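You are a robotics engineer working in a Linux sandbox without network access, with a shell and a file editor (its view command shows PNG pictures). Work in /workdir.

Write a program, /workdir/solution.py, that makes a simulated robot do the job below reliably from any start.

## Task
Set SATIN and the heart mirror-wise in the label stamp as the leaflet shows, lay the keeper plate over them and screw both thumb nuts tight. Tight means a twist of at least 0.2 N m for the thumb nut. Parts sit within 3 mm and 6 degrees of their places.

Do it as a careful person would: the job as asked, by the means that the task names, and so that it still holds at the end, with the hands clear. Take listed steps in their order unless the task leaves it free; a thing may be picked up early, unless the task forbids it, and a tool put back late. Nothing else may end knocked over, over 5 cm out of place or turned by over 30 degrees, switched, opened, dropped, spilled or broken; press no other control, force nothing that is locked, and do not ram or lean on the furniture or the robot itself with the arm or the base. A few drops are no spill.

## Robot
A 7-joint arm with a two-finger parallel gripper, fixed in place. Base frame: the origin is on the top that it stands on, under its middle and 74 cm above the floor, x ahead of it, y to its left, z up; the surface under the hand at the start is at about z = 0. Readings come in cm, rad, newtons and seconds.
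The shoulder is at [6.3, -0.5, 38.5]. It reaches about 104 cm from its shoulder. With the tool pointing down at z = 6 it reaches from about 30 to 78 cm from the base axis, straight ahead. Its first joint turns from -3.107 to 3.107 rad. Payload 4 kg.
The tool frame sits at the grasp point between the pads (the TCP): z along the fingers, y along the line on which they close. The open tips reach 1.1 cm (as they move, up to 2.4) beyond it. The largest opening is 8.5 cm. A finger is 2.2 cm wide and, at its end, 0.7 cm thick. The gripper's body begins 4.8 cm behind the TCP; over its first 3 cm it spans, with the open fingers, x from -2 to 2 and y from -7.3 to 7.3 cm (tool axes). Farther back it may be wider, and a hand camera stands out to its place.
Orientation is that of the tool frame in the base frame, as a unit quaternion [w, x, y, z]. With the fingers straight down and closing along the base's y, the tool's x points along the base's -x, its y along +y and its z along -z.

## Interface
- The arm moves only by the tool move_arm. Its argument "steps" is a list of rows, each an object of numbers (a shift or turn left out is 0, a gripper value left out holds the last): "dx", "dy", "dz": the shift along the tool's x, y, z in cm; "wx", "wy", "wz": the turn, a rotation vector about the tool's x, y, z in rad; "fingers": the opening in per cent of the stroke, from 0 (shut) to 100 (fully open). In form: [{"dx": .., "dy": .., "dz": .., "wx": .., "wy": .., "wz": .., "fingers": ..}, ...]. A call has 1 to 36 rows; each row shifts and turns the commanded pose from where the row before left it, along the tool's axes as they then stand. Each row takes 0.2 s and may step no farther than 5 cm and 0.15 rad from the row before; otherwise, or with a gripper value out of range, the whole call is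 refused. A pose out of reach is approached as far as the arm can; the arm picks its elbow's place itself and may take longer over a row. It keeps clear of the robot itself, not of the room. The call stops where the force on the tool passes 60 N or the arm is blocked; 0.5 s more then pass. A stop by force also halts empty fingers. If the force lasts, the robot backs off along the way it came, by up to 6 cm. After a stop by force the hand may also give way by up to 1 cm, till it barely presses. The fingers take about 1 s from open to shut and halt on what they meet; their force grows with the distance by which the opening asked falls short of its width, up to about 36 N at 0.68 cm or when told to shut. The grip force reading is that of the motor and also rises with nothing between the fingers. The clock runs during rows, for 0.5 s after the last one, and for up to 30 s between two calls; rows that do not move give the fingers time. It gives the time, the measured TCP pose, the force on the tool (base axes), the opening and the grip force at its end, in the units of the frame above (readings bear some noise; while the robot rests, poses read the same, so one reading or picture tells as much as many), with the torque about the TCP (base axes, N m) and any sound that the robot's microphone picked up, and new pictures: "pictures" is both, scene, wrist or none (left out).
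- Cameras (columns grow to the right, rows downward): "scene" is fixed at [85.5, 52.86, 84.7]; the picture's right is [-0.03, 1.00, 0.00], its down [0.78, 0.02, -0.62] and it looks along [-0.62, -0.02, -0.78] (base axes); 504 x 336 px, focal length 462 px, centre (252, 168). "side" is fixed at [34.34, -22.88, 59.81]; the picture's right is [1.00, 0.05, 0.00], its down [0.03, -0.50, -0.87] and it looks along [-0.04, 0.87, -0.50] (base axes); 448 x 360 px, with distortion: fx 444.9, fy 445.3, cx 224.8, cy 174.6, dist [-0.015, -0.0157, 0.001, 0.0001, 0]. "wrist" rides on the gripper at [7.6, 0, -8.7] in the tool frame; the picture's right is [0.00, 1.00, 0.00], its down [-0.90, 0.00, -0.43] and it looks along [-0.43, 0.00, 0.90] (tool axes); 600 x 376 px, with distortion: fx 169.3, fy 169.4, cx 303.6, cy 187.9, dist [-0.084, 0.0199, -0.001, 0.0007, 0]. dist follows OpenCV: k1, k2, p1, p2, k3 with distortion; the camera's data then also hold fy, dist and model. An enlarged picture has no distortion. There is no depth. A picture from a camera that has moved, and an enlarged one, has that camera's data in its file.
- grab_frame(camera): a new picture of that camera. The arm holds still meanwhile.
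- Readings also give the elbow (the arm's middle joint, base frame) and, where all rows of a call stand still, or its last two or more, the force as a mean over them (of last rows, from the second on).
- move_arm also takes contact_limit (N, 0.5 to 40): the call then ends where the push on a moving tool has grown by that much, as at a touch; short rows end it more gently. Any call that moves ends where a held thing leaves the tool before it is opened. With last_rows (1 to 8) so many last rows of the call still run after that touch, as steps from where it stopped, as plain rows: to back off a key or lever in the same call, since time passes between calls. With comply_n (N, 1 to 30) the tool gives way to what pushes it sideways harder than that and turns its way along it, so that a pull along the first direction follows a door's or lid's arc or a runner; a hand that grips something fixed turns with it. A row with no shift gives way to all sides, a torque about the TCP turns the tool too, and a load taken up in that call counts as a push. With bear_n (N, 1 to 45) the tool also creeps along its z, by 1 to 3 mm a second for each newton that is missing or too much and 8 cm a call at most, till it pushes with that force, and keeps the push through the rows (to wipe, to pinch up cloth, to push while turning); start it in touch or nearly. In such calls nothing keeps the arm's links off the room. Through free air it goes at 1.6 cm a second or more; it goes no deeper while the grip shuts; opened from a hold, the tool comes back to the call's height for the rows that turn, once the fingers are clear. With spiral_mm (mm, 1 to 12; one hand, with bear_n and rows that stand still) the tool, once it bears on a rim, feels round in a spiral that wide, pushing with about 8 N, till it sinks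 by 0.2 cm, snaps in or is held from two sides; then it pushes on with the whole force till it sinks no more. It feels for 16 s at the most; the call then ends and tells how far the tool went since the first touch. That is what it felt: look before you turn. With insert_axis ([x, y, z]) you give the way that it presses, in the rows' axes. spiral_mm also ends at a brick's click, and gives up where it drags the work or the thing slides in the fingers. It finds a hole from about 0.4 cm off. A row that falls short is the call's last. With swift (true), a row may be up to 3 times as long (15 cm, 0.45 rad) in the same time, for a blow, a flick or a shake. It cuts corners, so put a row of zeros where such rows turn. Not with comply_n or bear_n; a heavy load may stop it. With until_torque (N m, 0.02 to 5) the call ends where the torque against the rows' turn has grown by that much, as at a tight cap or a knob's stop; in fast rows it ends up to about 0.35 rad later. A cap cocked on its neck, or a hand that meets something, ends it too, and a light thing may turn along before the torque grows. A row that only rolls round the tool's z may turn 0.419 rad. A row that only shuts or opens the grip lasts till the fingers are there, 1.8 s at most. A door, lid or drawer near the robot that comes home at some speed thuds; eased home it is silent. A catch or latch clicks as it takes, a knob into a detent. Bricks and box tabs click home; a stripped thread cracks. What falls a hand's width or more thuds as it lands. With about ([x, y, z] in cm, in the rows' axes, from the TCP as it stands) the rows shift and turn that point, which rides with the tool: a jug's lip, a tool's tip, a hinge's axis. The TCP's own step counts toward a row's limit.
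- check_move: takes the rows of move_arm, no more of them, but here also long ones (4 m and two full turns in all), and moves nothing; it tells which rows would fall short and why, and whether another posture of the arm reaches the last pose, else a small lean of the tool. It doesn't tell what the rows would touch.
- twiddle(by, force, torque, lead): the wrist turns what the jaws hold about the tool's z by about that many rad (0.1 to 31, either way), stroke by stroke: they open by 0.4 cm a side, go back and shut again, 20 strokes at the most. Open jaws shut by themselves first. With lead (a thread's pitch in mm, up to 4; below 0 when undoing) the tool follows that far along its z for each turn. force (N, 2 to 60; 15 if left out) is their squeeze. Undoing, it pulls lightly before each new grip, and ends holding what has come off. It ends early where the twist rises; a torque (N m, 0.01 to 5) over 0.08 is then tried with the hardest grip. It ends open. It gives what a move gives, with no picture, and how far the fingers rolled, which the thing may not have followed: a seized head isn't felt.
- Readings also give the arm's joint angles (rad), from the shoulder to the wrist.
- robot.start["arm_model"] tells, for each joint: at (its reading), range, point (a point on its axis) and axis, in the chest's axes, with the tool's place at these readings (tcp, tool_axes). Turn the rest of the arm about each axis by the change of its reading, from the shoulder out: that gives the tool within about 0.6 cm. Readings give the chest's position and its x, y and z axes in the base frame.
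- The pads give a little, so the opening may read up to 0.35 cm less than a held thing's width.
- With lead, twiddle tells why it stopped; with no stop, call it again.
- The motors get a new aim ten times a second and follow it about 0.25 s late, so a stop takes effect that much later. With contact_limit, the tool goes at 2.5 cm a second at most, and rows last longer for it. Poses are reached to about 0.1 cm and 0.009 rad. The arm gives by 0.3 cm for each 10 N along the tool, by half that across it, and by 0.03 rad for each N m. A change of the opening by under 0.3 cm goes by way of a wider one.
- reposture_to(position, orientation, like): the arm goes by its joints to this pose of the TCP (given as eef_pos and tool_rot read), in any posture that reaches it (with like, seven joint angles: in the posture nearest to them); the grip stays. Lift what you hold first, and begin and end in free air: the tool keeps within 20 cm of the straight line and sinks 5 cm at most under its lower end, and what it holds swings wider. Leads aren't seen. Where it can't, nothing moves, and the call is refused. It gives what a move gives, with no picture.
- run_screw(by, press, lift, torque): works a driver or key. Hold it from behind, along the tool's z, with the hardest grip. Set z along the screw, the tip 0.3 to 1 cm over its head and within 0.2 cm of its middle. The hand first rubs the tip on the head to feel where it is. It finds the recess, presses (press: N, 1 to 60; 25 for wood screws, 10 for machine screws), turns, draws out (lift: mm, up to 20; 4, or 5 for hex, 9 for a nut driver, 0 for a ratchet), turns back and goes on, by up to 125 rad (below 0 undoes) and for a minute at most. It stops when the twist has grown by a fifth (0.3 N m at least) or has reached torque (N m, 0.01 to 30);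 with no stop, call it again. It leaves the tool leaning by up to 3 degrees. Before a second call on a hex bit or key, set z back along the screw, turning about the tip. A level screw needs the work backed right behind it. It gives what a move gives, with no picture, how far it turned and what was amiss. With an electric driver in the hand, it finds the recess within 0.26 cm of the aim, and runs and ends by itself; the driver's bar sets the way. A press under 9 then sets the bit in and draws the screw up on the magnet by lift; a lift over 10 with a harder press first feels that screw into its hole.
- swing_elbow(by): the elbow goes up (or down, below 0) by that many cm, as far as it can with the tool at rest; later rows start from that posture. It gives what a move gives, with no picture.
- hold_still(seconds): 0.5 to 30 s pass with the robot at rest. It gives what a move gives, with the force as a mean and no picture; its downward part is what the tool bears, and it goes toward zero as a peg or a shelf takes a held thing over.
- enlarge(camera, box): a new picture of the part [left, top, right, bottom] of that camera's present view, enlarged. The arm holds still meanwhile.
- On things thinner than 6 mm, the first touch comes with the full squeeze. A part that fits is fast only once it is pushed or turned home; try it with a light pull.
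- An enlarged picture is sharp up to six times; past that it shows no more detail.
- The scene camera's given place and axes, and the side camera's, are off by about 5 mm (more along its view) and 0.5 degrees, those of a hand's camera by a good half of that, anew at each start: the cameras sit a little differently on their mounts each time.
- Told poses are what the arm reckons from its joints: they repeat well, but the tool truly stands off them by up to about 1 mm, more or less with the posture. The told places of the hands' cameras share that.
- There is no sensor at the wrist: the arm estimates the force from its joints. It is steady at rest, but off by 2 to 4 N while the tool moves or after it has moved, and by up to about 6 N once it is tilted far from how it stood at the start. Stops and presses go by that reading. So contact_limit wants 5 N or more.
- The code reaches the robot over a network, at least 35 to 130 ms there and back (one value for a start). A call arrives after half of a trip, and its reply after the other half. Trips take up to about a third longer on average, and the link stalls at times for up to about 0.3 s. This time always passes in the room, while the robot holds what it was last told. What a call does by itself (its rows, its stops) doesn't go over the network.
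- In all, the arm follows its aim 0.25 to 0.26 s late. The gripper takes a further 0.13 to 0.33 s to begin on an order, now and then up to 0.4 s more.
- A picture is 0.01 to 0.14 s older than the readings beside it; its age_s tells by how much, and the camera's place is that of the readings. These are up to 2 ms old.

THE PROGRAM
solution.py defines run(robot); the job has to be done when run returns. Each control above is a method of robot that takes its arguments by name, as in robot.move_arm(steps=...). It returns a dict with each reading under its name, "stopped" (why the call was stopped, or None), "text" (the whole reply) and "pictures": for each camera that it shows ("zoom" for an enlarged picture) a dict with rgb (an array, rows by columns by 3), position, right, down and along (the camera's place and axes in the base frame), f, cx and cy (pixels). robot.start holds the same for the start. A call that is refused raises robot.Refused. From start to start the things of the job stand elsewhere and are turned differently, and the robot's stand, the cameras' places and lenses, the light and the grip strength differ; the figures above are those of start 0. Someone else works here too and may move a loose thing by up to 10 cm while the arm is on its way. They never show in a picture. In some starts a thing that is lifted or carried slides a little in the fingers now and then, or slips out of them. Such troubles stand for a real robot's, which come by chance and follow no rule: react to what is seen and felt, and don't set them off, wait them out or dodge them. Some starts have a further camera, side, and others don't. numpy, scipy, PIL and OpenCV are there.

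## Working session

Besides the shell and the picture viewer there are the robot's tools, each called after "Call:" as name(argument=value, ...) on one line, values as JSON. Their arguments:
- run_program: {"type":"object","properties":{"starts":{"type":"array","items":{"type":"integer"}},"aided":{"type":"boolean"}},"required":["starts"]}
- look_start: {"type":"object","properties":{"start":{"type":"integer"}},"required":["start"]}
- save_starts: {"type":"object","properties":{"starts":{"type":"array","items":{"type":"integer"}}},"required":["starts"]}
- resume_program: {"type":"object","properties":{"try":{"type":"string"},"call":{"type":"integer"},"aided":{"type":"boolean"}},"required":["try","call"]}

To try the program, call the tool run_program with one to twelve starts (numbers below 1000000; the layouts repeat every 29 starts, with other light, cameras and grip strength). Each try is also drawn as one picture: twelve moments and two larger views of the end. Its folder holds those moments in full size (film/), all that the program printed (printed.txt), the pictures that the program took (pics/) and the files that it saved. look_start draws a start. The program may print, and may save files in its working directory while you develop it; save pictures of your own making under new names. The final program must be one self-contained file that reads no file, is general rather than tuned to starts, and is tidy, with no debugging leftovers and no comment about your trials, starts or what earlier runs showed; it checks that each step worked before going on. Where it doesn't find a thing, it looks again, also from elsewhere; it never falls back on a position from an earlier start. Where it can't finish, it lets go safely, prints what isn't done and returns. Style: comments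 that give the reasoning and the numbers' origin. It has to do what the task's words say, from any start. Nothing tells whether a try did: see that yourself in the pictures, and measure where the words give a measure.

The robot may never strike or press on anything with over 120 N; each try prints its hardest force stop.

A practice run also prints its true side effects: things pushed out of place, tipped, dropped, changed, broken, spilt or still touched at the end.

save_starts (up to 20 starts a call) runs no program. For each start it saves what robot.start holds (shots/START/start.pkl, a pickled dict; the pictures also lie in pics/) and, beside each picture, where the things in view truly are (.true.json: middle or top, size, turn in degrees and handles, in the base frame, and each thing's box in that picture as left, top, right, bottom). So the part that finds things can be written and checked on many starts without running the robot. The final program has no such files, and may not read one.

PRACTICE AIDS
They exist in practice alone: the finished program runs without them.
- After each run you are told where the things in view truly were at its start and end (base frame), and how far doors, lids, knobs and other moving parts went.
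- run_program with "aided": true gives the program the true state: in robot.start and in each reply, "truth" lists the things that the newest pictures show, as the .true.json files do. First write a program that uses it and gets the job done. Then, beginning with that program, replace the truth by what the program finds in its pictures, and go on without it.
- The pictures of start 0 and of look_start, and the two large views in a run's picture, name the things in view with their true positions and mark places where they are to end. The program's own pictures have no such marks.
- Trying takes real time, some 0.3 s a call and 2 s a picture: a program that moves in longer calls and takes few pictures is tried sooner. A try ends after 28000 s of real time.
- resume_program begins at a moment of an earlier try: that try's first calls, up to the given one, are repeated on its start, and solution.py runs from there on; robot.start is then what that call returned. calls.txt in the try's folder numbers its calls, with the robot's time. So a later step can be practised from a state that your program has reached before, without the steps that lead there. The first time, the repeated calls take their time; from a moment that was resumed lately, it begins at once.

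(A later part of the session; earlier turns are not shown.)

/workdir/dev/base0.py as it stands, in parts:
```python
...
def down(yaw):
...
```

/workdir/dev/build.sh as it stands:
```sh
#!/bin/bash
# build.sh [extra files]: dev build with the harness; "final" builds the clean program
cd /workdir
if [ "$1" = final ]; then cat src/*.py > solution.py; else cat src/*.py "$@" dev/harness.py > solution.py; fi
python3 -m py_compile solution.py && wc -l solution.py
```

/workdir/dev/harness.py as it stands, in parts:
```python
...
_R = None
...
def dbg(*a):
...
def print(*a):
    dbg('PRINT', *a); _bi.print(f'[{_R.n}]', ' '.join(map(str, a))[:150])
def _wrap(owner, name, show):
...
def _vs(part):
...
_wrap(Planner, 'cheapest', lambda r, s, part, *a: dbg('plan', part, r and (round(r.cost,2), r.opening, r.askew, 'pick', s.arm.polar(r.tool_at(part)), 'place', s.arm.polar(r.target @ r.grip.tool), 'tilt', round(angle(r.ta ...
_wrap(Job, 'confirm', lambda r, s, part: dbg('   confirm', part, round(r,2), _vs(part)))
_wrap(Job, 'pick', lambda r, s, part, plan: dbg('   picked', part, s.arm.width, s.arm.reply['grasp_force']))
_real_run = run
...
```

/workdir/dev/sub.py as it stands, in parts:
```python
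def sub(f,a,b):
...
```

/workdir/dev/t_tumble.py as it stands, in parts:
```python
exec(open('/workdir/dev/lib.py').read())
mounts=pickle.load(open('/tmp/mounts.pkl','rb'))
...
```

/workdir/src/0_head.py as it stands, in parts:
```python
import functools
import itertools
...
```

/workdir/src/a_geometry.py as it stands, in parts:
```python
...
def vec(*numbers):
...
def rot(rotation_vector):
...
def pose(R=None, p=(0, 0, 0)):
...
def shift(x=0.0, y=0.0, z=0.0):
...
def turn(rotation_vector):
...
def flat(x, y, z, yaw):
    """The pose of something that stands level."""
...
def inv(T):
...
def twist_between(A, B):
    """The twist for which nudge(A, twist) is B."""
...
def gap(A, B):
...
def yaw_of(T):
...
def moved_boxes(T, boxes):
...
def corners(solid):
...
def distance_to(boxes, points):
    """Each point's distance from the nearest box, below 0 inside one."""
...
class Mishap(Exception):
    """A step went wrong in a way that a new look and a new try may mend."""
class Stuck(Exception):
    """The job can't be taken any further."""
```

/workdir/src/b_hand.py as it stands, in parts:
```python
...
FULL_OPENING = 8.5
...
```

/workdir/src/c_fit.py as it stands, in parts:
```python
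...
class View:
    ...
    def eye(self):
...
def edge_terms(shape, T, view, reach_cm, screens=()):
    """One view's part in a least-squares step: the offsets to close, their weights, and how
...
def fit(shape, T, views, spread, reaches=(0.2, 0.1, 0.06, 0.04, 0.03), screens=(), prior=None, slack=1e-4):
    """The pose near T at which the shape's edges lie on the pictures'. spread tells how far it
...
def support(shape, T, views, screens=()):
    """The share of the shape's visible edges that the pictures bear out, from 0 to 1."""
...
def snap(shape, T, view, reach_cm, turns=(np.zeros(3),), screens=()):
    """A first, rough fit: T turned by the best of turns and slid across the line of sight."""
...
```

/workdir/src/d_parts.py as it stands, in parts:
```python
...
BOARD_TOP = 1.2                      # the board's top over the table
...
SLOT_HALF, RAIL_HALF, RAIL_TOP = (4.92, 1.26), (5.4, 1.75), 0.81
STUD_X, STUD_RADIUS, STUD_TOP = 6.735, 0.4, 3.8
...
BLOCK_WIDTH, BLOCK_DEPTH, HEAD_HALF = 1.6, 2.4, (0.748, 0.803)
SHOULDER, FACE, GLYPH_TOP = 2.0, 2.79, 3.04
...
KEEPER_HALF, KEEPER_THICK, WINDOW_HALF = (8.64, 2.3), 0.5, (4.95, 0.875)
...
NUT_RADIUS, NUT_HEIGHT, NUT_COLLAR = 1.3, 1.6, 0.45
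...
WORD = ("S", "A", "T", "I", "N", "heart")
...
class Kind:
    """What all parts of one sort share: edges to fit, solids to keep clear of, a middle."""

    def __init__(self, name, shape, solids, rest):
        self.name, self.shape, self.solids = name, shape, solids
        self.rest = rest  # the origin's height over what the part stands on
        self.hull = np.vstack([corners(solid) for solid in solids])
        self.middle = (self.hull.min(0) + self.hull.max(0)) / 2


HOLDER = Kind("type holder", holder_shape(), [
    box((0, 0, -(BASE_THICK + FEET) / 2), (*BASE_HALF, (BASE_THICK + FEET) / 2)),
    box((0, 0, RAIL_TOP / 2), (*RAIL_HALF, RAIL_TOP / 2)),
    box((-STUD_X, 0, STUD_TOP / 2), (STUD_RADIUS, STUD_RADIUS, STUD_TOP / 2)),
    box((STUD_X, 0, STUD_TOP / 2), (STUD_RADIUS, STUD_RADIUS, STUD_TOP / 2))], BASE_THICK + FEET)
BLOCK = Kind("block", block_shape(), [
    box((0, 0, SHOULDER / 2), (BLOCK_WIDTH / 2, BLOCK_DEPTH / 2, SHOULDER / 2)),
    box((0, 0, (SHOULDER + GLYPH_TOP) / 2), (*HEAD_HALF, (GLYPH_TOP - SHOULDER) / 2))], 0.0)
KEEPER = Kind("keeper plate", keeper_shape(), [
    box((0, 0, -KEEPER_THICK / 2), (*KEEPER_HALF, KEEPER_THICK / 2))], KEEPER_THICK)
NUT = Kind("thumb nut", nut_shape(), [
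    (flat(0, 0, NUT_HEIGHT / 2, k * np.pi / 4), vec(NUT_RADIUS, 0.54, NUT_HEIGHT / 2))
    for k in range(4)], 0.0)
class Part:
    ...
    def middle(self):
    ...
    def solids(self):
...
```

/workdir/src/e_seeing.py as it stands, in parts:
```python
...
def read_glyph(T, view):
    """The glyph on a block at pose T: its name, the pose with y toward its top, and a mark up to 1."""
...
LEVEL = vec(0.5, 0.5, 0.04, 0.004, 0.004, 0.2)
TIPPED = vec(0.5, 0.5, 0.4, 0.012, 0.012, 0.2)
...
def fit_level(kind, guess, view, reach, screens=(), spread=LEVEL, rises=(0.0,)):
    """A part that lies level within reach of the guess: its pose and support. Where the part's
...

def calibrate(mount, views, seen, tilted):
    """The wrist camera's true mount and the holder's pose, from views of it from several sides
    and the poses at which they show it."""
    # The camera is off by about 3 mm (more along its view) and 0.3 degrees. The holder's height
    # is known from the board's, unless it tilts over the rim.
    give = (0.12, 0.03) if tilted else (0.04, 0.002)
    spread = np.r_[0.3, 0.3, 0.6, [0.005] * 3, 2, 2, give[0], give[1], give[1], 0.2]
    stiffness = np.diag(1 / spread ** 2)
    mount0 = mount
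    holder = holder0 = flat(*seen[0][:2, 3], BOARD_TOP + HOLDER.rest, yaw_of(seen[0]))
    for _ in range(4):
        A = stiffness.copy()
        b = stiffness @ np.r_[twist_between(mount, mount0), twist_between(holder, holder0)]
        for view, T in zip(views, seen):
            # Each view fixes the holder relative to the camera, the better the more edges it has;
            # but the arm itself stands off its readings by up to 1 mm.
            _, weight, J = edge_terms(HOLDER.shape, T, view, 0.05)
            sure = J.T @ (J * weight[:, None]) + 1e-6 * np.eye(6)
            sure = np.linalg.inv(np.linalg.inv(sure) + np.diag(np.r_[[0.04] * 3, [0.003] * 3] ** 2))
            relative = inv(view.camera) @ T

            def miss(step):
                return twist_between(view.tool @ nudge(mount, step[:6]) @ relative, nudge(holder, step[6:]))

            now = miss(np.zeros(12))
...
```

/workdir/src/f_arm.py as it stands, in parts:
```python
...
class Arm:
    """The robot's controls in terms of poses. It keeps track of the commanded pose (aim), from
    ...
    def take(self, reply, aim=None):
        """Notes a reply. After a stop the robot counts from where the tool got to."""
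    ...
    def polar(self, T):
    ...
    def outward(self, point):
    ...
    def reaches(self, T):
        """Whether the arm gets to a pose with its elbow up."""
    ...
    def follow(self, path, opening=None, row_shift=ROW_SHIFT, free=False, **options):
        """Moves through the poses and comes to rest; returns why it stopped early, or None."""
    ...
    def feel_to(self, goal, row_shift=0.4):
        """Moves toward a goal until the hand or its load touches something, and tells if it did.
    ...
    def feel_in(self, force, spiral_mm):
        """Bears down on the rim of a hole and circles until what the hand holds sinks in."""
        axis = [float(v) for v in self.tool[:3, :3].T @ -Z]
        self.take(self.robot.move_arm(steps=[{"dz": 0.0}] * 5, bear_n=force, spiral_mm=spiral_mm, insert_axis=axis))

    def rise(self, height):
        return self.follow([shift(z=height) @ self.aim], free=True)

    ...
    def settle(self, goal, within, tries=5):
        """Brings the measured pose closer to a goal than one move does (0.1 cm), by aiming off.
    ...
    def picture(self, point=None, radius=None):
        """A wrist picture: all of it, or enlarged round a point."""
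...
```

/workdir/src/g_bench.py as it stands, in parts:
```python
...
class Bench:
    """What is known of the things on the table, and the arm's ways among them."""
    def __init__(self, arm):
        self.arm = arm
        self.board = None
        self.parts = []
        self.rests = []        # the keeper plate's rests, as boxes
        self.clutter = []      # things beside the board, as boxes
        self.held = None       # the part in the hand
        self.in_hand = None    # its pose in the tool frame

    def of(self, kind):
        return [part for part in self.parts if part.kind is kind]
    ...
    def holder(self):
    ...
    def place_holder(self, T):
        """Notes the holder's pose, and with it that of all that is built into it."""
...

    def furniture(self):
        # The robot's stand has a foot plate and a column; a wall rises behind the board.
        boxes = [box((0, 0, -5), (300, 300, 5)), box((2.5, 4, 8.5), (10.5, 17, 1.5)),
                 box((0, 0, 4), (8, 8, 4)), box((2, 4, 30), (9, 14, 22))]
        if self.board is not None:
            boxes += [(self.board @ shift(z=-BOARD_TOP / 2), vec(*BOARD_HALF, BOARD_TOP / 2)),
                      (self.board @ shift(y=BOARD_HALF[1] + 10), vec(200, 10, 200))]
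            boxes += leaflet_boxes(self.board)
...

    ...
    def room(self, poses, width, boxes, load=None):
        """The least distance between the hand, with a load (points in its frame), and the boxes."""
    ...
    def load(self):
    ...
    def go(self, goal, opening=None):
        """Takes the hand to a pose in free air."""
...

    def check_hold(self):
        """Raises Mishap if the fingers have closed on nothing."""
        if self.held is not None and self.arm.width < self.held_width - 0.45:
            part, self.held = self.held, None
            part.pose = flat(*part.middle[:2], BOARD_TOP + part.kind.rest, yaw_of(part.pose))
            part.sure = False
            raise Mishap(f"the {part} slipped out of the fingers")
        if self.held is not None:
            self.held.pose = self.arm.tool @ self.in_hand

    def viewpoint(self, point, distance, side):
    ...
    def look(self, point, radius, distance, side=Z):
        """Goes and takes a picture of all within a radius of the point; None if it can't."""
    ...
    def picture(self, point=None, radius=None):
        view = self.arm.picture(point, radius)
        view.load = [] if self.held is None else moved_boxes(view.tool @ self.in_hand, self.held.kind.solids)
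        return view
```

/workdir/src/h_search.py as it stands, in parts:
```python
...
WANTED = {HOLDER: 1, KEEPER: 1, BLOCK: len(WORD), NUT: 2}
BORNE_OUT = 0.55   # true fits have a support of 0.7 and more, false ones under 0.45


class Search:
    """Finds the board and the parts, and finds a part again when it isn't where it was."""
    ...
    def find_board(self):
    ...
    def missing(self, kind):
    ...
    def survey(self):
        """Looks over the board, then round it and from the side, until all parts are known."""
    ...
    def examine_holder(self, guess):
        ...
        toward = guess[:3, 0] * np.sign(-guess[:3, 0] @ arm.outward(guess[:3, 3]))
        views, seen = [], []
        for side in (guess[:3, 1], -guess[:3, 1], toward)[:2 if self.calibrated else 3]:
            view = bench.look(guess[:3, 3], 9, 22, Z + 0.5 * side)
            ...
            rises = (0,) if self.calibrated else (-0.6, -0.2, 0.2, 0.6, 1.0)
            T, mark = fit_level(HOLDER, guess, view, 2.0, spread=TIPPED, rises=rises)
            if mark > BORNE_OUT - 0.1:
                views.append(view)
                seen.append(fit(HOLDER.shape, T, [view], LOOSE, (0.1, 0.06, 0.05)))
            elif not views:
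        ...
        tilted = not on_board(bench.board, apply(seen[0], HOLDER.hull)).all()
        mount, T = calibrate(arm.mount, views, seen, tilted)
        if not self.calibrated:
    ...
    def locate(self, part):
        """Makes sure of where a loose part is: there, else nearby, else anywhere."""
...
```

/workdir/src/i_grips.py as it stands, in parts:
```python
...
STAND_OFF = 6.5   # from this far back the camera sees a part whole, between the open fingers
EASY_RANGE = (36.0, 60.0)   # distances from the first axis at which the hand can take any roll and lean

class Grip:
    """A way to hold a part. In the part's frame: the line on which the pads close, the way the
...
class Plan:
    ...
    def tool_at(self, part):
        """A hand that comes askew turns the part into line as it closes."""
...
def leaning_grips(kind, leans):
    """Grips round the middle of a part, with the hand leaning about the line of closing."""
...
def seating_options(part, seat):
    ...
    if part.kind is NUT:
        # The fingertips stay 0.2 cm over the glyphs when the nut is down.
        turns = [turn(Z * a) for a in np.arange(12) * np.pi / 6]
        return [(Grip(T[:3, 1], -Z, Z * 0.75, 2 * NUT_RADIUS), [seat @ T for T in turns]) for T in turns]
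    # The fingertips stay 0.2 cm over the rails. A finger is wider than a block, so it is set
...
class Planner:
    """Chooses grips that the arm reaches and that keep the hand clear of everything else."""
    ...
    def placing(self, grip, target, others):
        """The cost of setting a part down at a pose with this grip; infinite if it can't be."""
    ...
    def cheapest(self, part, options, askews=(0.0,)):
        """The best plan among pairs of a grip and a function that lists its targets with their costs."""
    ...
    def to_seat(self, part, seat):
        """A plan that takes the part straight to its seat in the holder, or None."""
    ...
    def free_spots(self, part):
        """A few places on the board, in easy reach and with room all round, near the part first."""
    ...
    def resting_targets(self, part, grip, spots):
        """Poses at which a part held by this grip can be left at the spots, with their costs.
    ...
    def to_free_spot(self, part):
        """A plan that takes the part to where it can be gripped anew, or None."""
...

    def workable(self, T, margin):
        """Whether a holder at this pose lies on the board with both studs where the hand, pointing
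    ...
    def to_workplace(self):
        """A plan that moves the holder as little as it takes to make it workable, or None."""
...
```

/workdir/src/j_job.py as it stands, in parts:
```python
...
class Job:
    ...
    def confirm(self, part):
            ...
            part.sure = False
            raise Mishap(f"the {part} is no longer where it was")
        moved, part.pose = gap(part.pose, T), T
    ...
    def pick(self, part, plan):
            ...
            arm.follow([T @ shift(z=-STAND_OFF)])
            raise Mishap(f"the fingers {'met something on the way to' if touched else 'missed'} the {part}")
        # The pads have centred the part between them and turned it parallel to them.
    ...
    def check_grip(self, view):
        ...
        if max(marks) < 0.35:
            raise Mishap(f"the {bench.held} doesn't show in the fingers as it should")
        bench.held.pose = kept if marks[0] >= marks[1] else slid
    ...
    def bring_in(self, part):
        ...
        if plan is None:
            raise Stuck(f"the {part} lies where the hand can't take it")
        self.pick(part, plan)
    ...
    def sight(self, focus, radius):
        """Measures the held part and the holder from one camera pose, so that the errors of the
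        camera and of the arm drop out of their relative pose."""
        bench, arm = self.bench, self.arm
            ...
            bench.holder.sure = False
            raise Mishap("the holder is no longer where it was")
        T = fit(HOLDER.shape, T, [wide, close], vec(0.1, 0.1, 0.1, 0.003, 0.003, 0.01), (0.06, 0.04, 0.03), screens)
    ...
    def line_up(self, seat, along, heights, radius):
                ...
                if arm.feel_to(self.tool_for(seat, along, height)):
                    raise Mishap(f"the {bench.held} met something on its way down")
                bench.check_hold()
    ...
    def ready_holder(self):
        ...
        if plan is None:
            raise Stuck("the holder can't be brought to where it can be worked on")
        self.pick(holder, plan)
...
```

View /workdir/runs/013_start15/film.png

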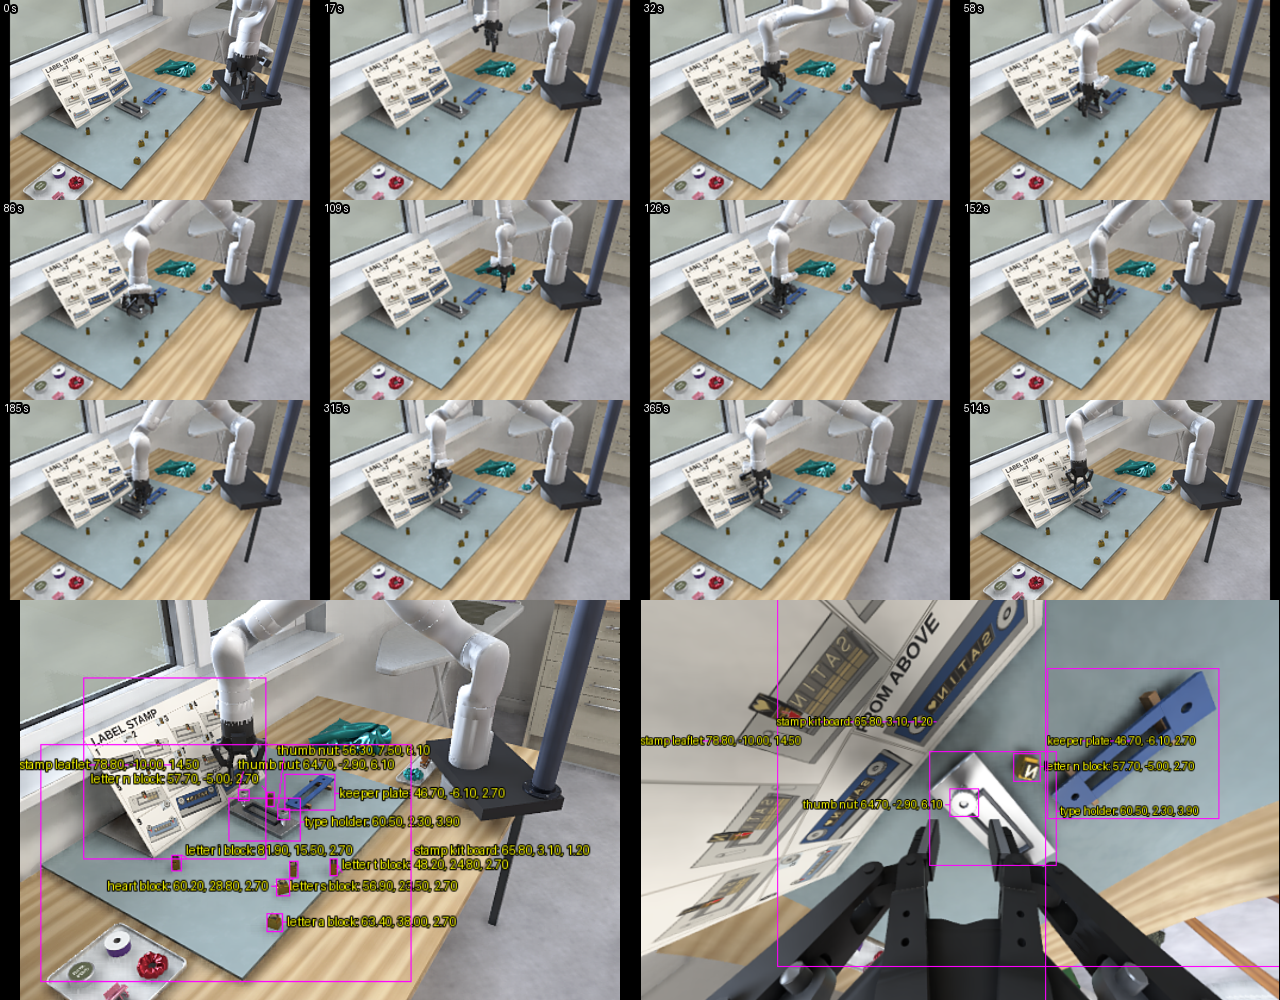

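```bash
cd /workdir && cp src/j_job.py dev/j_job_old.txt && cat > src/j_handling.py <<'EOF'
# ---------------------------------------------------------------- taking up and putting down

class Handler:
    """Takes parts up and puts them down, and checks each time that it worked."""

    def __init__(self, bench, planner):
        self.bench, self.arm, self.planner = bench, bench.arm, planner
        self.grip = None   # the grip on the held part

    def confirm(self, part):
        """A last look at a part before the hand closes in on it."""
        bench = self.bench
        view = bench.picture(part.middle, part.kind.frame)
        spread = LEVEL if part.pose[2, 2] > 0.9995 else vec(0.2, 0.2, 0.2, 0.02, 0.02, 0.02)
        T, mark = fit_level(part.kind, part.pose, view, 1.0, bench.solids(without=[part]), spread)
        if mark < STILL_THERE or gap(part.pose, T) > 0.5:
            part.sure = False
            raise Mishap(f"the {part} is no longer where it was")
        part.pose = T

    def pick(self, part, plan):
        bench, arm = self.bench, self.arm
        bench.go(plan.tool_at(part) @ shift(z=-STAND_OFF), plan.opening)
        self.confirm(part)
        T = plan.tool_at(part)
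        arm.follow([T @ shift(z=-4)])
        touched = arm.feel_to(T) and gap(arm.tool, T) > 0.25
        if not touched:
            arm.settle(T, vec(0.1, 0.1, 0.1, 0.02, 0.02, 0.02), tries=2)
            arm.grip(0)
        # The pads give, so the opening reads up to 0.35 cm under the true width.
        if touched or not -0.4 < arm.width - plan.grip.width < 0.25:
            bench.doubt(part.middle, 8)
            arm.grip(plan.opening)
            arm.follow([T @ shift(z=-STAND_OFF)])
            raise Mishap(f"the fingers {'met something on the way to' if touched else 'missed'} the {part}")
        # The pads have centred the part between them and turned it parallel to them.
        slid = (inv(arm.tool) @ T)[:3, 3] * (1, 0, 1)
        bench.hold(part, pose(p=slid) @ inv(plan.grip.tool))
        self.grip = plan.grip
        arm.rise(1.5 if part.kind is HOLDER else 4.5)
        bench.check_hold()

    def measure_grip(self):
        """Sees how the part lies in the hand, where it can only slide and turn along the pads.
        Returns the picture, or None if the part doesn't show as it should."""
        bench, part = self.bench, self.bench.held
        view = self.arm.picture(part.middle, part.kind.frame)
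        shape, T = part.kind.shape, view.tool @ bench.in_hand
        line = np.abs(self.grip.closing)
        firm = np.r_[0.1 + 0.05 * line, 0.012 + 0.02 * line]
        loose = np.r_[0.5 - 0.35 * line, 0.012 + 0.15 * line]
        kept = fit(shape, snap(shape, T, view, 0.25), [view], firm, prior=T)
        slid = snap(shape, T, view, 1.0, [self.grip.closing * a for a in np.arange(-5, 6) * 0.07])
        slid = fit(shape, slid, [view], loose, (0.25, 0.2, 0.15, 0.1, 0.06, 0.04, 0.03))
        # A freer fit always finds a little more support, so it has to win clearly.
        marks = support(shape, kept, [view]), support(shape, slid, [view]) - 0.07
        if max(marks) < 0.35:
            return None
        part.pose = kept if marks[0] >= marks[1] else slid
        bench.in_hand = inv(view.tool) @ part.pose
        view.screens += part.solids
        return view

    def let_go(self):
        self.bench.held = None
        self.arm.grip(min(self.grip.width + 1, FULL_OPENING))

    def put_down(self, target):
        """Lowers the held part onto the board and leaves it there, to be looked at anew."""
        bench, arm, part = self.bench, self.arm, self.bench.held
        bench.go(shift(z=1.5 if part.kind is HOLDER else 3.5) @ target @ inv(bench.in_hand))
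        if part.kind is not HOLDER:
            self.measure_grip()
        T = target @ inv(bench.in_hand)
        if arm.feel_to(shift(z=1) @ T) and arm.tool[2, 3] > T[2, 3] + 2:
            bench.doubt(target[:3, 3], 12)
            raise Mishap(f"something lies where the {part} was to go")
        arm.feel_to(shift(z=-0.25) @ T, 0.2)
        bench.check_hold()
        self.let_go()
        part.pose, part.sure = target, False
        arm.rise(5.5)

    def bring_in(self, part):
        """Sets a part upright on a free spot, or at least where the next grip can do that."""
        plan = self.planner.to_free_spot(part)
        if plan is None:
            self.bench.doubt(part.middle, 8)
            raise Mishap(f"the {part} lies where the hand can't take it")
        self.pick(part, plan)
        self.put_down(plan.target)

    def empty_hand(self):
        target = self.planner.place_to_leave(self.bench.held, self.grip)
        if target is None:
            raise Mishap(f"there is no room to put the {self.bench.held} down")
        self.put_down(target)


EOF
git mv src/j_job.py src/k_job.py 2>/dev/null || rm src/j_job.py
cat > src/k_job.py <<'EOF'
# ---------------------------------------------------------------- the job

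KEEPER_SEAT = shift(z=SHOULDER + KEEPER_THICK)
NUT_SEATS = [shift(x, 0, SHOULDER + KEEPER_THICK) for x in (STUD_X, -STUD_X)]
# The slot is 0.24 cm longer than the row, so each block is within 0.12 cm of its place even
# with the whole row pushed up to the right end.
BLOCK_SEATS = [shift(x=SLOT_HALF[0] - 0.02 - BLOCK_WIDTH * (k + 0.5)) for k in range(len(WORD))]
THREAD_PITCH = 1.25   # mm, as on any 8 mm stud
THREAD_START = 0.8    # a nut slips over the stud's plain tip and meets the thread this far over its seat
TIGHT = 0.4           # N m: the 0.2 asked for, and up to 0.15 by which the torque reading errs
PATIENCE = 14         # steps in a row that may bring the job no further
ON_HOLDER = vec(0.5, 0.5, 0.1, 0.005, 0.005, 0.1)   # how far the holder may be from where it was last seen


class Job:
    def __init__(self, robot):
        self.arm = Arm(robot)
        self.bench = Bench(self.arm)
        self.search = Search(self.bench)
        self.planner = Planner(self.bench)
        self.handler = Handler(self.bench, self.planner)
        self.tight = []   # the nuts that have been found tight

    # ---- bringing a part to its seat

    def see_holder(self, point):
        """Measures the holder anew from where the hand is, in a picture round the point."""
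        bench = self.bench
        view = bench.picture(point, 9)
        T, mark = fit_level(bench.stamp(), bench.holder.pose, view, 0.8, spread=ON_HOLDER)
        if mark < STILL_THERE:
            bench.holder.sure = False
            raise Mishap("the holder is no longer where it was")
        bench.place_holder(T)
        return view

    def sight(self):
        """Measures the held part and the holder from one camera pose, so that the errors of the
        camera and of the arm drop out of their relative pose."""
        bench = self.bench
        close = self.handler.measure_grip()
        if close is None:
            raise Mishap(f"the {bench.held} doesn't show in the fingers as it should")
        wide = self.see_holder(0.4 * bench.held.middle + 0.6 * bench.holder.pose[:3, 3])
        bench.place_holder(fit(bench.stamp().shape, bench.holder.pose, [wide, close],
                               vec(0.1, 0.1, 0.1, 0.003, 0.003, 0.01), (0.06, 0.04, 0.03)))

    def tool_for(self, seat, offset=(0, 0, 0)):
        """The tool pose that puts the held part at an offset, in the holder's axes, from a seat."""
        return self.bench.holder.pose @ shift(*offset) @ seat @ inv(self.bench.in_hand)

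    def height_over(self, seat):
        return (inv(self.bench.holder.pose) @ self.arm.tool @ self.bench.in_hand)[2, 3] - seat[2, 3]

    def line_up(self, seat, offsets):
        """Carries the held part to each of the offsets from its seat and takes a sight there."""
        bench, arm = self.bench, self.arm
        for i, offset in enumerate(offsets):
            if i == 0:
                bench.go(self.tool_for(seat, offset))
            else:
                arm.follow([self.tool_for(seat, (*offset[:2], self.height_over(seat)))])
                bench.check_hold()
                touched = arm.feel_to(self.tool_for(seat, offset))
                bench.check_hold()
                if touched:
                    raise Mishap(f"the {bench.held} met something on its way down")
            self.sight()
            T = self.tool_for(seat)
            # The pads are soft, so they may graze what stands beside the seat.
            if not arm.reaches(T) or bench.room([T], self.handler.grip.width, bench.solids()) < -0.1:
                raise Mishap(f"the {bench.held} has slid too far in the fingers")

    def lower(self, seat, along, rim, home, within):
        """Lowers the held part past the rim of its seat until it lands, at about the height home.
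        If it lands on the rim, it feels round for the way in."""
        bench, arm = self.bench, self.arm
        arm.settle(self.tool_for(seat, (along, 0, rim + 0.2)), within)
        for spiral_mm in (2, 3, None):
            arm.feel_to(shift(z=home - 0.3 - self.height_over(seat)) @ arm.aim, 0.15)
            bench.check_hold()
            if self.height_over(seat) < home + min(0.45, 0.6 * (rim - home)):
                return
            if spiral_mm:
                arm.feel_in(8, spiral_mm)
        raise Mishap(f"the {bench.held} doesn't go into its place")

    def leave(self, seat):
        """Lets go of the part in its seat and lifts the hand clear."""
        part = self.bench.held
        self.handler.let_go()
        part.seat = seat
        self.bench.place_holder(self.bench.holder.pose)
        self.arm.rise(5.5)

    def set_block(self, seat, last):
        arm = self.arm
        # A block enters clear of its neighbour and then slides up to it, which closes the row.
        # The last one has only the row's play to enter in.
        along = -0.1 if last else -0.35
        self.line_up(seat, [(-0.4, 0, STUD_TOP + 1.4), (-0.4, 0, RAIL_TOP + 0.3)])
        self.lower(seat, along, RAIL_TOP, 0, vec(0.05, 0.025, 0.1, 0.02, 0.02, 0.012))
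        if not last:
            height = self.height_over(seat) + 0.08
            arm.follow([self.tool_for(seat, (along, 0, height))])
            arm.feel_to(self.tool_for(seat, (0.1, 0, height)), 0.1)
        self.leave(seat)

    def lay_keeper(self, seat):
        bench, rim = self.bench, STUD_TOP - SHOULDER
        # Right over the holder the plate hides it, so the sights are taken from beside it.
        others = bench.furniture() + bench.solids()
        poses = {y: self.tool_for(seat, (0, y, rim + 1.2)) for y in (-5, 5)}
        y = max(poses, key=lambda y: self.arm.reaches(poses[y]) + 0.01 * bench.room([poses[y]], FULL_OPENING, others))
        self.line_up(seat, [(0, y, rim + 1.2), (0, 0.8 * y, rim + 0.6)])
        self.arm.follow([self.tool_for(seat, (0, 0, rim + 0.6))])
        bench.check_hold()
        dbg('   keeper over'); bench.picture(bench.held.middle, 8)
        self.lower(seat, 0, rim, 0, vec(0.04, 0.04, 0.1, 0.02, 0.02, 0.005))
        self.leave(seat)

    def put_nut_on(self, seat):
        rim = STUD_TOP - seat[2, 3]
        self.line_up(seat, [(0, 0, rim + 2.5), (0, 0, rim + 0.4)])
        self.lower(seat, 0, rim, THREAD_START, vec(0.03, 0.03, 0.1, 0.02, 0.02, 0.1))
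        self.leave(shift(z=THREAD_START) @ seat)

    def build_in(self, part, seat):
        """Takes a part to its seat if one grip can do that; else it brings the part within reach."""
        plan = self.planner.to_seat(part, seat)
        if plan is None:
            self.handler.bring_in(part)
            return
        last = seat is BLOCK_SEATS[-1]
        seat = inv(self.bench.holder.pose) @ plan.target   # turned as the grip will take it
        self.handler.pick(part, plan)
        if part.kind is BLOCK:
            self.set_block(seat, last)
        elif part.kind is KEEPER:
            self.lay_keeper(seat)
        else:
            self.put_nut_on(seat)
        self.inspect(part)

    # ---- checking what is built in

    def inspect(self, part):
        """Checks from where the hand is that a part sits in its seat."""
        bench = self.bench
        wide = self.see_holder(bench.holder.pose[:3, 3])
        view = wide if part.kind is KEEPER else bench.picture(part.middle, part.kind.frame)
        screens = bench.solids(without=[part, bench.holder]) + moved_boxes(bench.holder.pose, HOLDER.shape.boxes[1:])
        if part.kind is NUT:
            heights = np.arange(-0.3, 1.5, 0.1)
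            base = bench.holder.pose @ shift(z=NUT_SEATS[0][2, 3] - part.seat[2, 3]) @ part.seat
            fits = [fit(NUT.shape, base @ shift(z=h), [view], vec(0.03, 0.03, 0.1, 0.005, 0.005, 0.01), (0.06, 0.04, 0.03), screens) for h in heights]
            marks = [support(NUT.shape, T, [view], screens) for T in fits]
            T = fits[int(np.argmax(marks))]
            dbg('   nut height', np.round(twist_between(base, T)[:3], 2), round(max(marks), 2), np.round(marks, 1))
            part.seat = shift(z=twist_between(part.pose, T)[2]) @ part.seat
            bench.place_holder(bench.holder.pose)
            return
        found, shown = fit_level(part.kind, part.pose, view, 0.8, screens, vec(0.3, 0.3, 0.1, 0.03, 0.03, 0.1))
        dbg('   seated', part, round(shown, 2), twist_between(part.pose, found), read_glyph(found, view)[::2] if part.kind is BLOCK else '')

    def screw_down(self, nut):
        """Takes the nut anew, right over its stud, and turns it until it is tight or a minute is up."""
        bench, arm = self.bench, self.arm
        grip = Grip(Y, -Z, Z * NUT_GRIP, 2 * NUT_RADIUS)
        self.inspect(nut)
        nut_pose = flat(*nut.pose[:3, 3], 0)
        T = min((nut_pose @ turn(Z * a) @ grip.tool for a in np.arange(12) * np.pi / 6),
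                key=lambda T: abs(arm.polar(T)[5] - np.clip(arm.roll, -2, 2)))
        bench.go(shift(z=3) @ T, grip.width + 1)
        if arm.feel_to(T) and gap(arm.tool, T) > 0.25:
            raise Mishap("the fingers met something on the way to the nut")
        arm.settle(T, vec(0.04, 0.04, 0.08, 0.015, 0.015, 0.1))
        z0 = arm.tool[2, 3]
        arm.take(arm.robot.twiddle(by=31, torque=TIGHT, lead=THREAD_PITCH))
        reply = arm.reply
        dbg('   twiddle', reply['fingers rolled'], reply['strokes'], reply['stopped'], 'dz', round(arm.tool[2, 3] - z0, 2), 'xy', (arm.tool - T)[:2, 3], arm.force, reply['torque'])
        arm.rise(5.5)
        if reply["stopped"] and reply["fingers rolled"] < 1.0:
            self.tight.append(nut)

    def move_holder(self):
        plan = self.planner.to_workplace()
        if plan is None:
            self.bench.holder.sure = False
            raise Mishap("the holder can't be brought to where it can be worked on")
        self.handler.pick(self.bench.holder, plan)
        self.handler.put_down(plan.target)

    # ---- the order of things

    def steps_left(self):
        """What is still to do, in the leaflet's order."""
        bench = self.bench
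        seated = [part.glyph for part in bench.of(BLOCK) if part.seat is not None]
        left = [f"set the {glyph} block" for glyph in WORD if glyph not in seated]
        left += ["lay the keeper plate"] * (not any(part.seat is not None for part in bench.of(KEEPER)))
        return left + ["screw a thumb nut tight"] * (len(NUT_SEATS) - len(self.tight))

    def next_part(self):
        """The part to build in next and its seat. While the wanted letter hasn't been read on
        any block, it is a block that lies down."""
        bench = self.bench
        loose = {kind: [part for part in bench.of(kind) if part.seat is None] for kind in (BLOCK, KEEPER, NUT)}
        if loose[BLOCK]:
            k = len(WORD) - len(loose[BLOCK])
            blocks = [part for glyph in (WORD[k], None) for part in loose[BLOCK] if part.glyph == glyph]
            if not blocks:
                raise Stuck(f"there is no {WORD[k]} block")
            return blocks[0], BLOCK_SEATS[k]
        if loose[KEEPER]:
            return loose[KEEPER][0], KEEPER_SEAT
        taken = [part.seat for part in bench.of(NUT) if part.seat is not None]
        return loose[NUT][0], next(seat for seat in NUT_SEATS if all(gap(seat, other) > 5 for other in taken))

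    def step(self):
        """Does the next thing that the state of the bench calls for."""
        bench = self.bench
        astray = [part for part in bench.parts if not part.sure]
        slack = [nut for nut in bench.of(NUT) if nut.seat is not None and nut not in self.tight]
        if bench.board is None:
            self.search.find_board()
        elif astray:
            self.search.locate(astray[0])
        elif any(self.search.missing(kind) for kind in WANTED):
            self.search.survey()
        elif bench.held is not None:
            self.handler.empty_hand()
        elif not self.planner.workable(bench.holder.pose, 0) or bench.holder.pose[2, 2] < np.cos(0.012):
            self.move_holder()
        elif slack:
            self.screw_down(slack[0])
        else:
            self.build_in(*self.next_part())

    def back_off(self):
        """Lifts the hand out from among the parts."""
        if self.arm.tool[2, 3] < 10:
            self.arm.rise(5)
        self.bench.check_hold()

    def do(self):
        fewest, idle, mishap = np.inf, 0, None
        while self.steps_left():
            if len(self.steps_left()) < fewest:
                fewest, idle = len(self.steps_left()), 0
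            # Looking for parts doesn't count: each mishap may put several of them in doubt.
            idle += mishap is not None or all(part.sure for part in self.bench.parts)
            if idle > PATIENCE:
                raise Stuck(mishap or "the job gets no further")
            try:
                if mishap is not None:
                    self.back_off()
                mishap = None
                self.step()
            except (Mishap, self.arm.robot.Refused, np.linalg.LinAlgError) as trouble:
                print(f"Trying again: {trouble}.")
                mishap = trouble

    def withdraw(self):
        """Leaves the hand empty, open and clear of everything."""
        bench, arm = self.bench, self.arm
        try:
            if bench.held is not None:
                self.back_off()
                self.handler.empty_hand()
        except (Mishap, arm.robot.Refused):
            if bench.held is not None:
                arm.feel_to(shift(z=-arm.tool[2, 3]) @ arm.aim, 0.3)
                self.handler.let_go()
        arm.rise(max(16 - arm.tool[2, 3], 0))
        arm.grip(FULL_OPENING)


def run(robot):
    job = Job(robot)
    try:
        job.do()
        print("Done: SATIN and the heart are set, the keeper plate is on and both thumb nuts are tight.")
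    except Stuck as trouble:
        print(f"Stopped: {trouble}. Not done: {', '.join(job.steps_left())}.")
    finally:
        job.withdraw()
EOF
python3 - <<'EOF'
import sys; sys.path.insert(0,'/workdir/dev')
from sub import sub
sub('src/d_parts.py','''    def __init__(self, name, shape, solids, rest):
        self.name, self.shape, self.solids = name, shape, solids
        self.rest = rest  # the origin's height over what the part stands on
        self.hull = np.vstack([corners(solid) for solid in solids])
        self.middle = (self.hull.min(0) + self.hull.max(0)) / 2
''','''    def __init__(self, name, shape, solids, rest):
        self.name, self.shape, self.solids = name, shape, solids
        self.rest = rest  # the origin's height over what the part stands on
        self.hull = np.vstack([corners(solid) for solid in solids])
        self.middle = (self.hull.min(0) + self.hull.max(0)) / 2
        self.size = np.linalg.norm(self.hull - self.middle, axis=1).max()
        self.frame = min(self.size + 1, 8)  # the radius of a close picture of it
''')
sub('src/g_bench.py','''    def furniture(self):''','''    def stamp(self):
        """The holder as it now looks, with some of its edges hidden by what is built into it."""
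        shape = copy.copy(HOLDER.shape)
        shape.boxes = shape.boxes + [solid for part in self.parts if part.seat is not None
                                     for solid in moved_boxes(part.seat, part.kind.solids)]
        return Kind(HOLDER.name, shape, HOLDER.solids, HOLDER.rest)

    def doubt(self, point, radius):
        """Marks the loose parts near a point as having to be looked at anew."""
        for part in self.parts:
            if part.seat is None and part is not self.held and distance_to(part.solids, point[None])[0] < radius:
                part.sure = False

    def furniture(self):''')
sub('src/0_head.py','import functools','import copy\nimport functools')
sub('src/g_bench.py','''        self.in_hand = None    # its pose in the tool frame
''','''        self.in_hand = None    # its pose in the tool frame
        self.held_width = 0.0  # the opening at which the fingers took it
''')
sub('src/g_bench.py','''    def check_hold(self):
        """Raises Mishap if the fingers have closed on nothing."""
        if self.held is not None and self.arm.width < self.held_width - 0.45:
            part, self.held = self.held, None
            part.pose = flat(*part.middle[:2], BOARD_TOP + part.kind.rest, yaw_of(part.pose))
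            part.sure = False
            raise Mishap(f"the {part} slipped out of the fingers")
        if self.held is not None:
            self.held.pose = self.arm.tool @ self.in_hand
''','''    def hold(self, part, in_hand):
        self.held, self.in_hand, self.held_width = part, in_hand, self.arm.width

    def check_hold(self):
        """Keeps the held part's pose up to date, and raises Mishap if the fingers have closed further."""
        arm, part = self.arm, self.held
        if part is None:
            return
        part.pose = arm.tool @ self.in_hand
        if arm.width > self.held_width - 0.45:
            return
        arm.grip(0)
        self.held_width = arm.width
        if arm.width > 0.3:
            raise Mishap(f"the fingers have caught the slipping {part} by a narrower part of it")
        self.held = None
        part.pose = flat(*part.middle[:2], BOARD_TOP + part.kind.rest, yaw_of(part.pose))
        self.doubt(part.middle, 4)
        raise Mishap(f"the {part} slipped out of the fingers")
''')
sub('src/g_bench.py','''        view = self.arm.picture(point, radius)
        view.load = [] if self.held is None else moved_boxes(view.tool @ self.in_hand, self.held.kind.solids)
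        return view''','''        """A picture of the bench, of which the held part hides some."""
        view = self.arm.picture(point, radius)
        if self.held is not None:
            view.screens += moved_boxes(view.tool @ self.in_hand, self.held.kind.solids)
        return view''')
sub('src/f_arm.py','''        self.take(self.robot.move_arm(steps=[{"dz": 0.0}] * 5, bear_n=force, spiral_mm=spiral_mm, insert_axis=axis))
''','''        self.take(self.robot.move_arm(steps=[{"dz": 0.0}] * 5, bear_n=force, spiral_mm=spiral_mm, insert_axis=axis))
        # The arm gives by about 0.05 cm for each newton; this takes the push off again.
        self.rise(0.06 * force)
''')
sub('src/h_search.py','''BORNE_OUT = 0.55   # true fits have a support of 0.7 and more, false ones under 0.45
''','''BORNE_OUT = 0.55     # true fits have a support of 0.7 and more, false ones under 0.45
STILL_THERE = 0.45   # a part that is where it is expected needs less
''')
sub('src/h_search.py','T, mark = fit_level(HOLDER, guess, view, 2.0, spread=TIPPED, rises=rises)\n            if mark > BORNE_OUT - 0.1:','T, mark = fit_level(stamp, guess, view, 2.0, spread=TIPPED, rises=rises)\n            if mark > STILL_THERE:')
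sub('src/h_search.py','seen.append(fit(HOLDER.shape, T,','seen.append(fit(stamp.shape, T,')
sub('src/h_search.py','''        views, seen = [], []
        for side in (guess''','''        stamp, views, seen = bench.stamp(), [], []
        for side in (guess''')
sub('src/h_search.py','calibrate(arm.mount, views, seen, tilted)','calibrate(arm.mount, stamp.shape, views, seen, tilted)')
sub('src/e_seeing.py','def calibrate(mount, views, seen, tilted):','def calibrate(mount, shape, views, seen, tilted):')
sub('src/e_seeing.py','edge_terms(HOLDER.shape, T, view, 0.05)','edge_terms(shape, T, view, 0.05)')
sub('src/i_grips.py','''        # The fingertips stay 0.2 cm over the glyphs when the nut is down.
''','')
sub('src/i_grips.py','Z * 0.75, 2 * NUT_RADIUS)','Z * NUT_GRIP, 2 * NUT_RADIUS)')
sub('src/i_grips.py','''EASY_RANGE = (36.0''','''NUT_GRIP = 0.75   # the fingertips' height on a nut: they stay 0.2 cm over the glyphs when it is down
EASY_RANGE = (36.0''')
sub('src/i_grips.py','''    def workable(self, T, margin):''','''    def place_to_leave(self, part, grip):
        """Where the part in the hand is most easily put down, or None."""
        others = self.bench.furniture() + self.bench.solids()
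        targets = [(extra + self.placing(grip, target, others), target)
                   for extra, target in self.resting_targets(part, grip, self.free_spots(part))]
        cost, target = min(targets, key=lambda item: item[0], default=(np.inf, None))
        return target if cost < np.inf else None

    def workable(self, T, margin):''')
sub('dev/harness.py',"""_wrap(Job, 'confirm', lambda r, s, part: dbg('   confirm', part, round(r,2), _vs(part)))
_wrap(Job, 'pick', lambda r, s, part, plan: dbg('   picked', part, s.arm.width, s.arm.reply['grasp_force']))""",
"""def _off(s, seat): return (inv(s.bench.holder.pose) @ s.arm.tool @ s.bench.in_hand)[:3, 3] - seat[:3, 3]
_M = []
_wrap(globals(), 'support', lambda r, *a, **k: _M.append(round(r, 2)))
_wrap(Handler, 'confirm', lambda r, s, part: dbg('   confirm', part, _M[-1], _vs(part)))
_wrap(Handler, 'pick', lambda r, s, part, plan: dbg('   picked', part, s.arm.width, s.arm.reply['grasp_force']))
_wrap(Handler, 'measure_grip', lambda r, s: dbg('   in hand', s.bench.held, _M[-2:], twist_between(inv(s.grip.tool), s.bench.in_hand)))
_wrap(Job, 'lower', lambda r, s, seat, *a: dbg('   lowered', _off(s, seat), s.arm.force))
_wrap(Arm, 'feel_in', lambda r, s, *a: dbg('   FELT', a))
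def _see(f):
    def g(s, point):
        T = s.bench.holder.pose
        try: return f(s, point)
        finally: dbg('   holder', _M[-1], twist_between(T, s.bench.holder.pose))
    return g
Job.see_holder = _see(Job.see_holder)""")
sub('dev/harness.py',"_bi.print(f'[{_R.n}]', ' '.join(map(str, a))[:150])","_bi.print(f'[{_R.n}]', ' '.join(map(str, a)).replace('Trying again: ', '')[:60])")
EOF
grep -n "view.load\|\.load\b" src/*.py; cat dev/x_once.py
```

```text
src/g_bench.py:80:        boxes, load = self.furniture() + self.solids(), self.load()
src/g_bench.py:137:        boxes, load = self.furniture() + self.solids(), self.load()
def _persist(self, step, *arguments):
    for attempt in range(3):
        try:
            if attempt: self.tidy_up()
            return step(*arguments)
        except Mishap as mishap:
            print(f"Trying again: {mishap}."); trouble = mishap
    raise Stuck(str(trouble))
Job.persist = _persist
```

```bash
cd /workdir && python3 - <<'EOF'
import pickle
E={s:pickle.load(open(f'shots/{s}/start.pkl','rb'))['eef_pos'] for s in (0,17,19)}
print(E)
open('dev/x_drop.py','w').write('''
_EXP = %r
_do0 = Job.do
def _shots(self, name, near):
    bench = self.bench
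    bench.look(near, 17, 34)
    for t in sorted([t for t in _R.last_truth if name in t['name']], key=lambda t: np.linalg.norm(np.array(t['centre']) - near))[:1]:
        p = np.array(t['centre']); dbg('SHOTS', t['name'], p, t['yaw'], t['tilt'])
        r = 10.5 if 'keeper' in name else 4
        bench.look(p, r, 23 if r > 5 else 19)
        for a in (-2.0, 2.0, 0): bench.look(p, r + 1.5, 24 if r > 5 else 20, Z + 0.7 * rot(Z * a) @ self.arm.outward(p))
def _do(self):
    if not any(np.allclose(self.arm.robot.start['eef_pos'], e) for e in _EXP): return _do0(self)
    bench, arm, pl, h = self.bench, self.arm, self.planner, self.handler
    self.search.find_board(); self.search.survey()
    for nut, tilt in zip(bench.of(NUT), (np.pi / 2, 2.25)):
      try:
        spots = pl.free_spots(nut)
        def targets(grip):
            out = []
            for side in (1, -1):
                for spot in spots:
                    for yaw in np.arange(12) * np.pi / 6:
                        R = rot(Z * yaw) @ rot(grip.closing * side * tilt); x, y, _ = spot - R @ NUT.middle
                        out.append((0, pose(R, (x, y, BOARD_TOP + (0 if tilt < 2 else 2.5) - (NUT.hull @ R[2]).min()))))
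            return out
        plan = pl.cheapest(nut, [(g, targets) for g in leaning_grips(NUT, np.arange(-7, 8) * 0.16)])
        if plan is None:
            tilt = 1.9; plan = pl.cheapest(nut, [(g, targets) for g in leaning_grips(NUT, np.arange(-7, 8) * 0.16)])
        h.pick(nut, plan); h.put_down(plan.target)
      except Exception as e: dbg('ERR', _tb.format_exc()); bench.held = None; arm.grip(8); arm.rise(6)
      _shots(self, 'nut', nut.middle)
    k = bench.of(KEEPER)[0]
    h.pick(k, pl.to_seat(k, KEEPER_SEAT) or pl.to_free_spot(k)); arm.follow([pose(p=k.pose[:3, :3] @ (6.5, 1.5, 0)) @ arm.aim]); arm.grip(7); bench.held = None; arm.rise(5)
    _shots(self, 'keeper', k.middle)
    for b, off in zip(bench.of(BLOCK)[:2], ((1, 0.8, 6), (-4, -2, 6))):
      try:
        h.pick(b, pl.to_seat(b, BLOCK_SEATS[0])); bench.go(self.tool_for(np.eye(4), off)); p = b.middle; arm.grip(5); bench.held = None; arm.rise(5)
        _shots(self, 'block', p)
      except Exception as e: dbg('ERR', _tb.format_exc()); bench.held = None; arm.grip(8); arm.rise(6)
Job.do = _do
''' % list(E.values()))
EOF
dev/build.sh dev/x_drop.py
```

```text
{0: [44.44, 31.25, 27.64], 17: [40.9, 23.84, 27.58], 19: [43.25, 31.55, 33.17]}
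2219 solution.py
```

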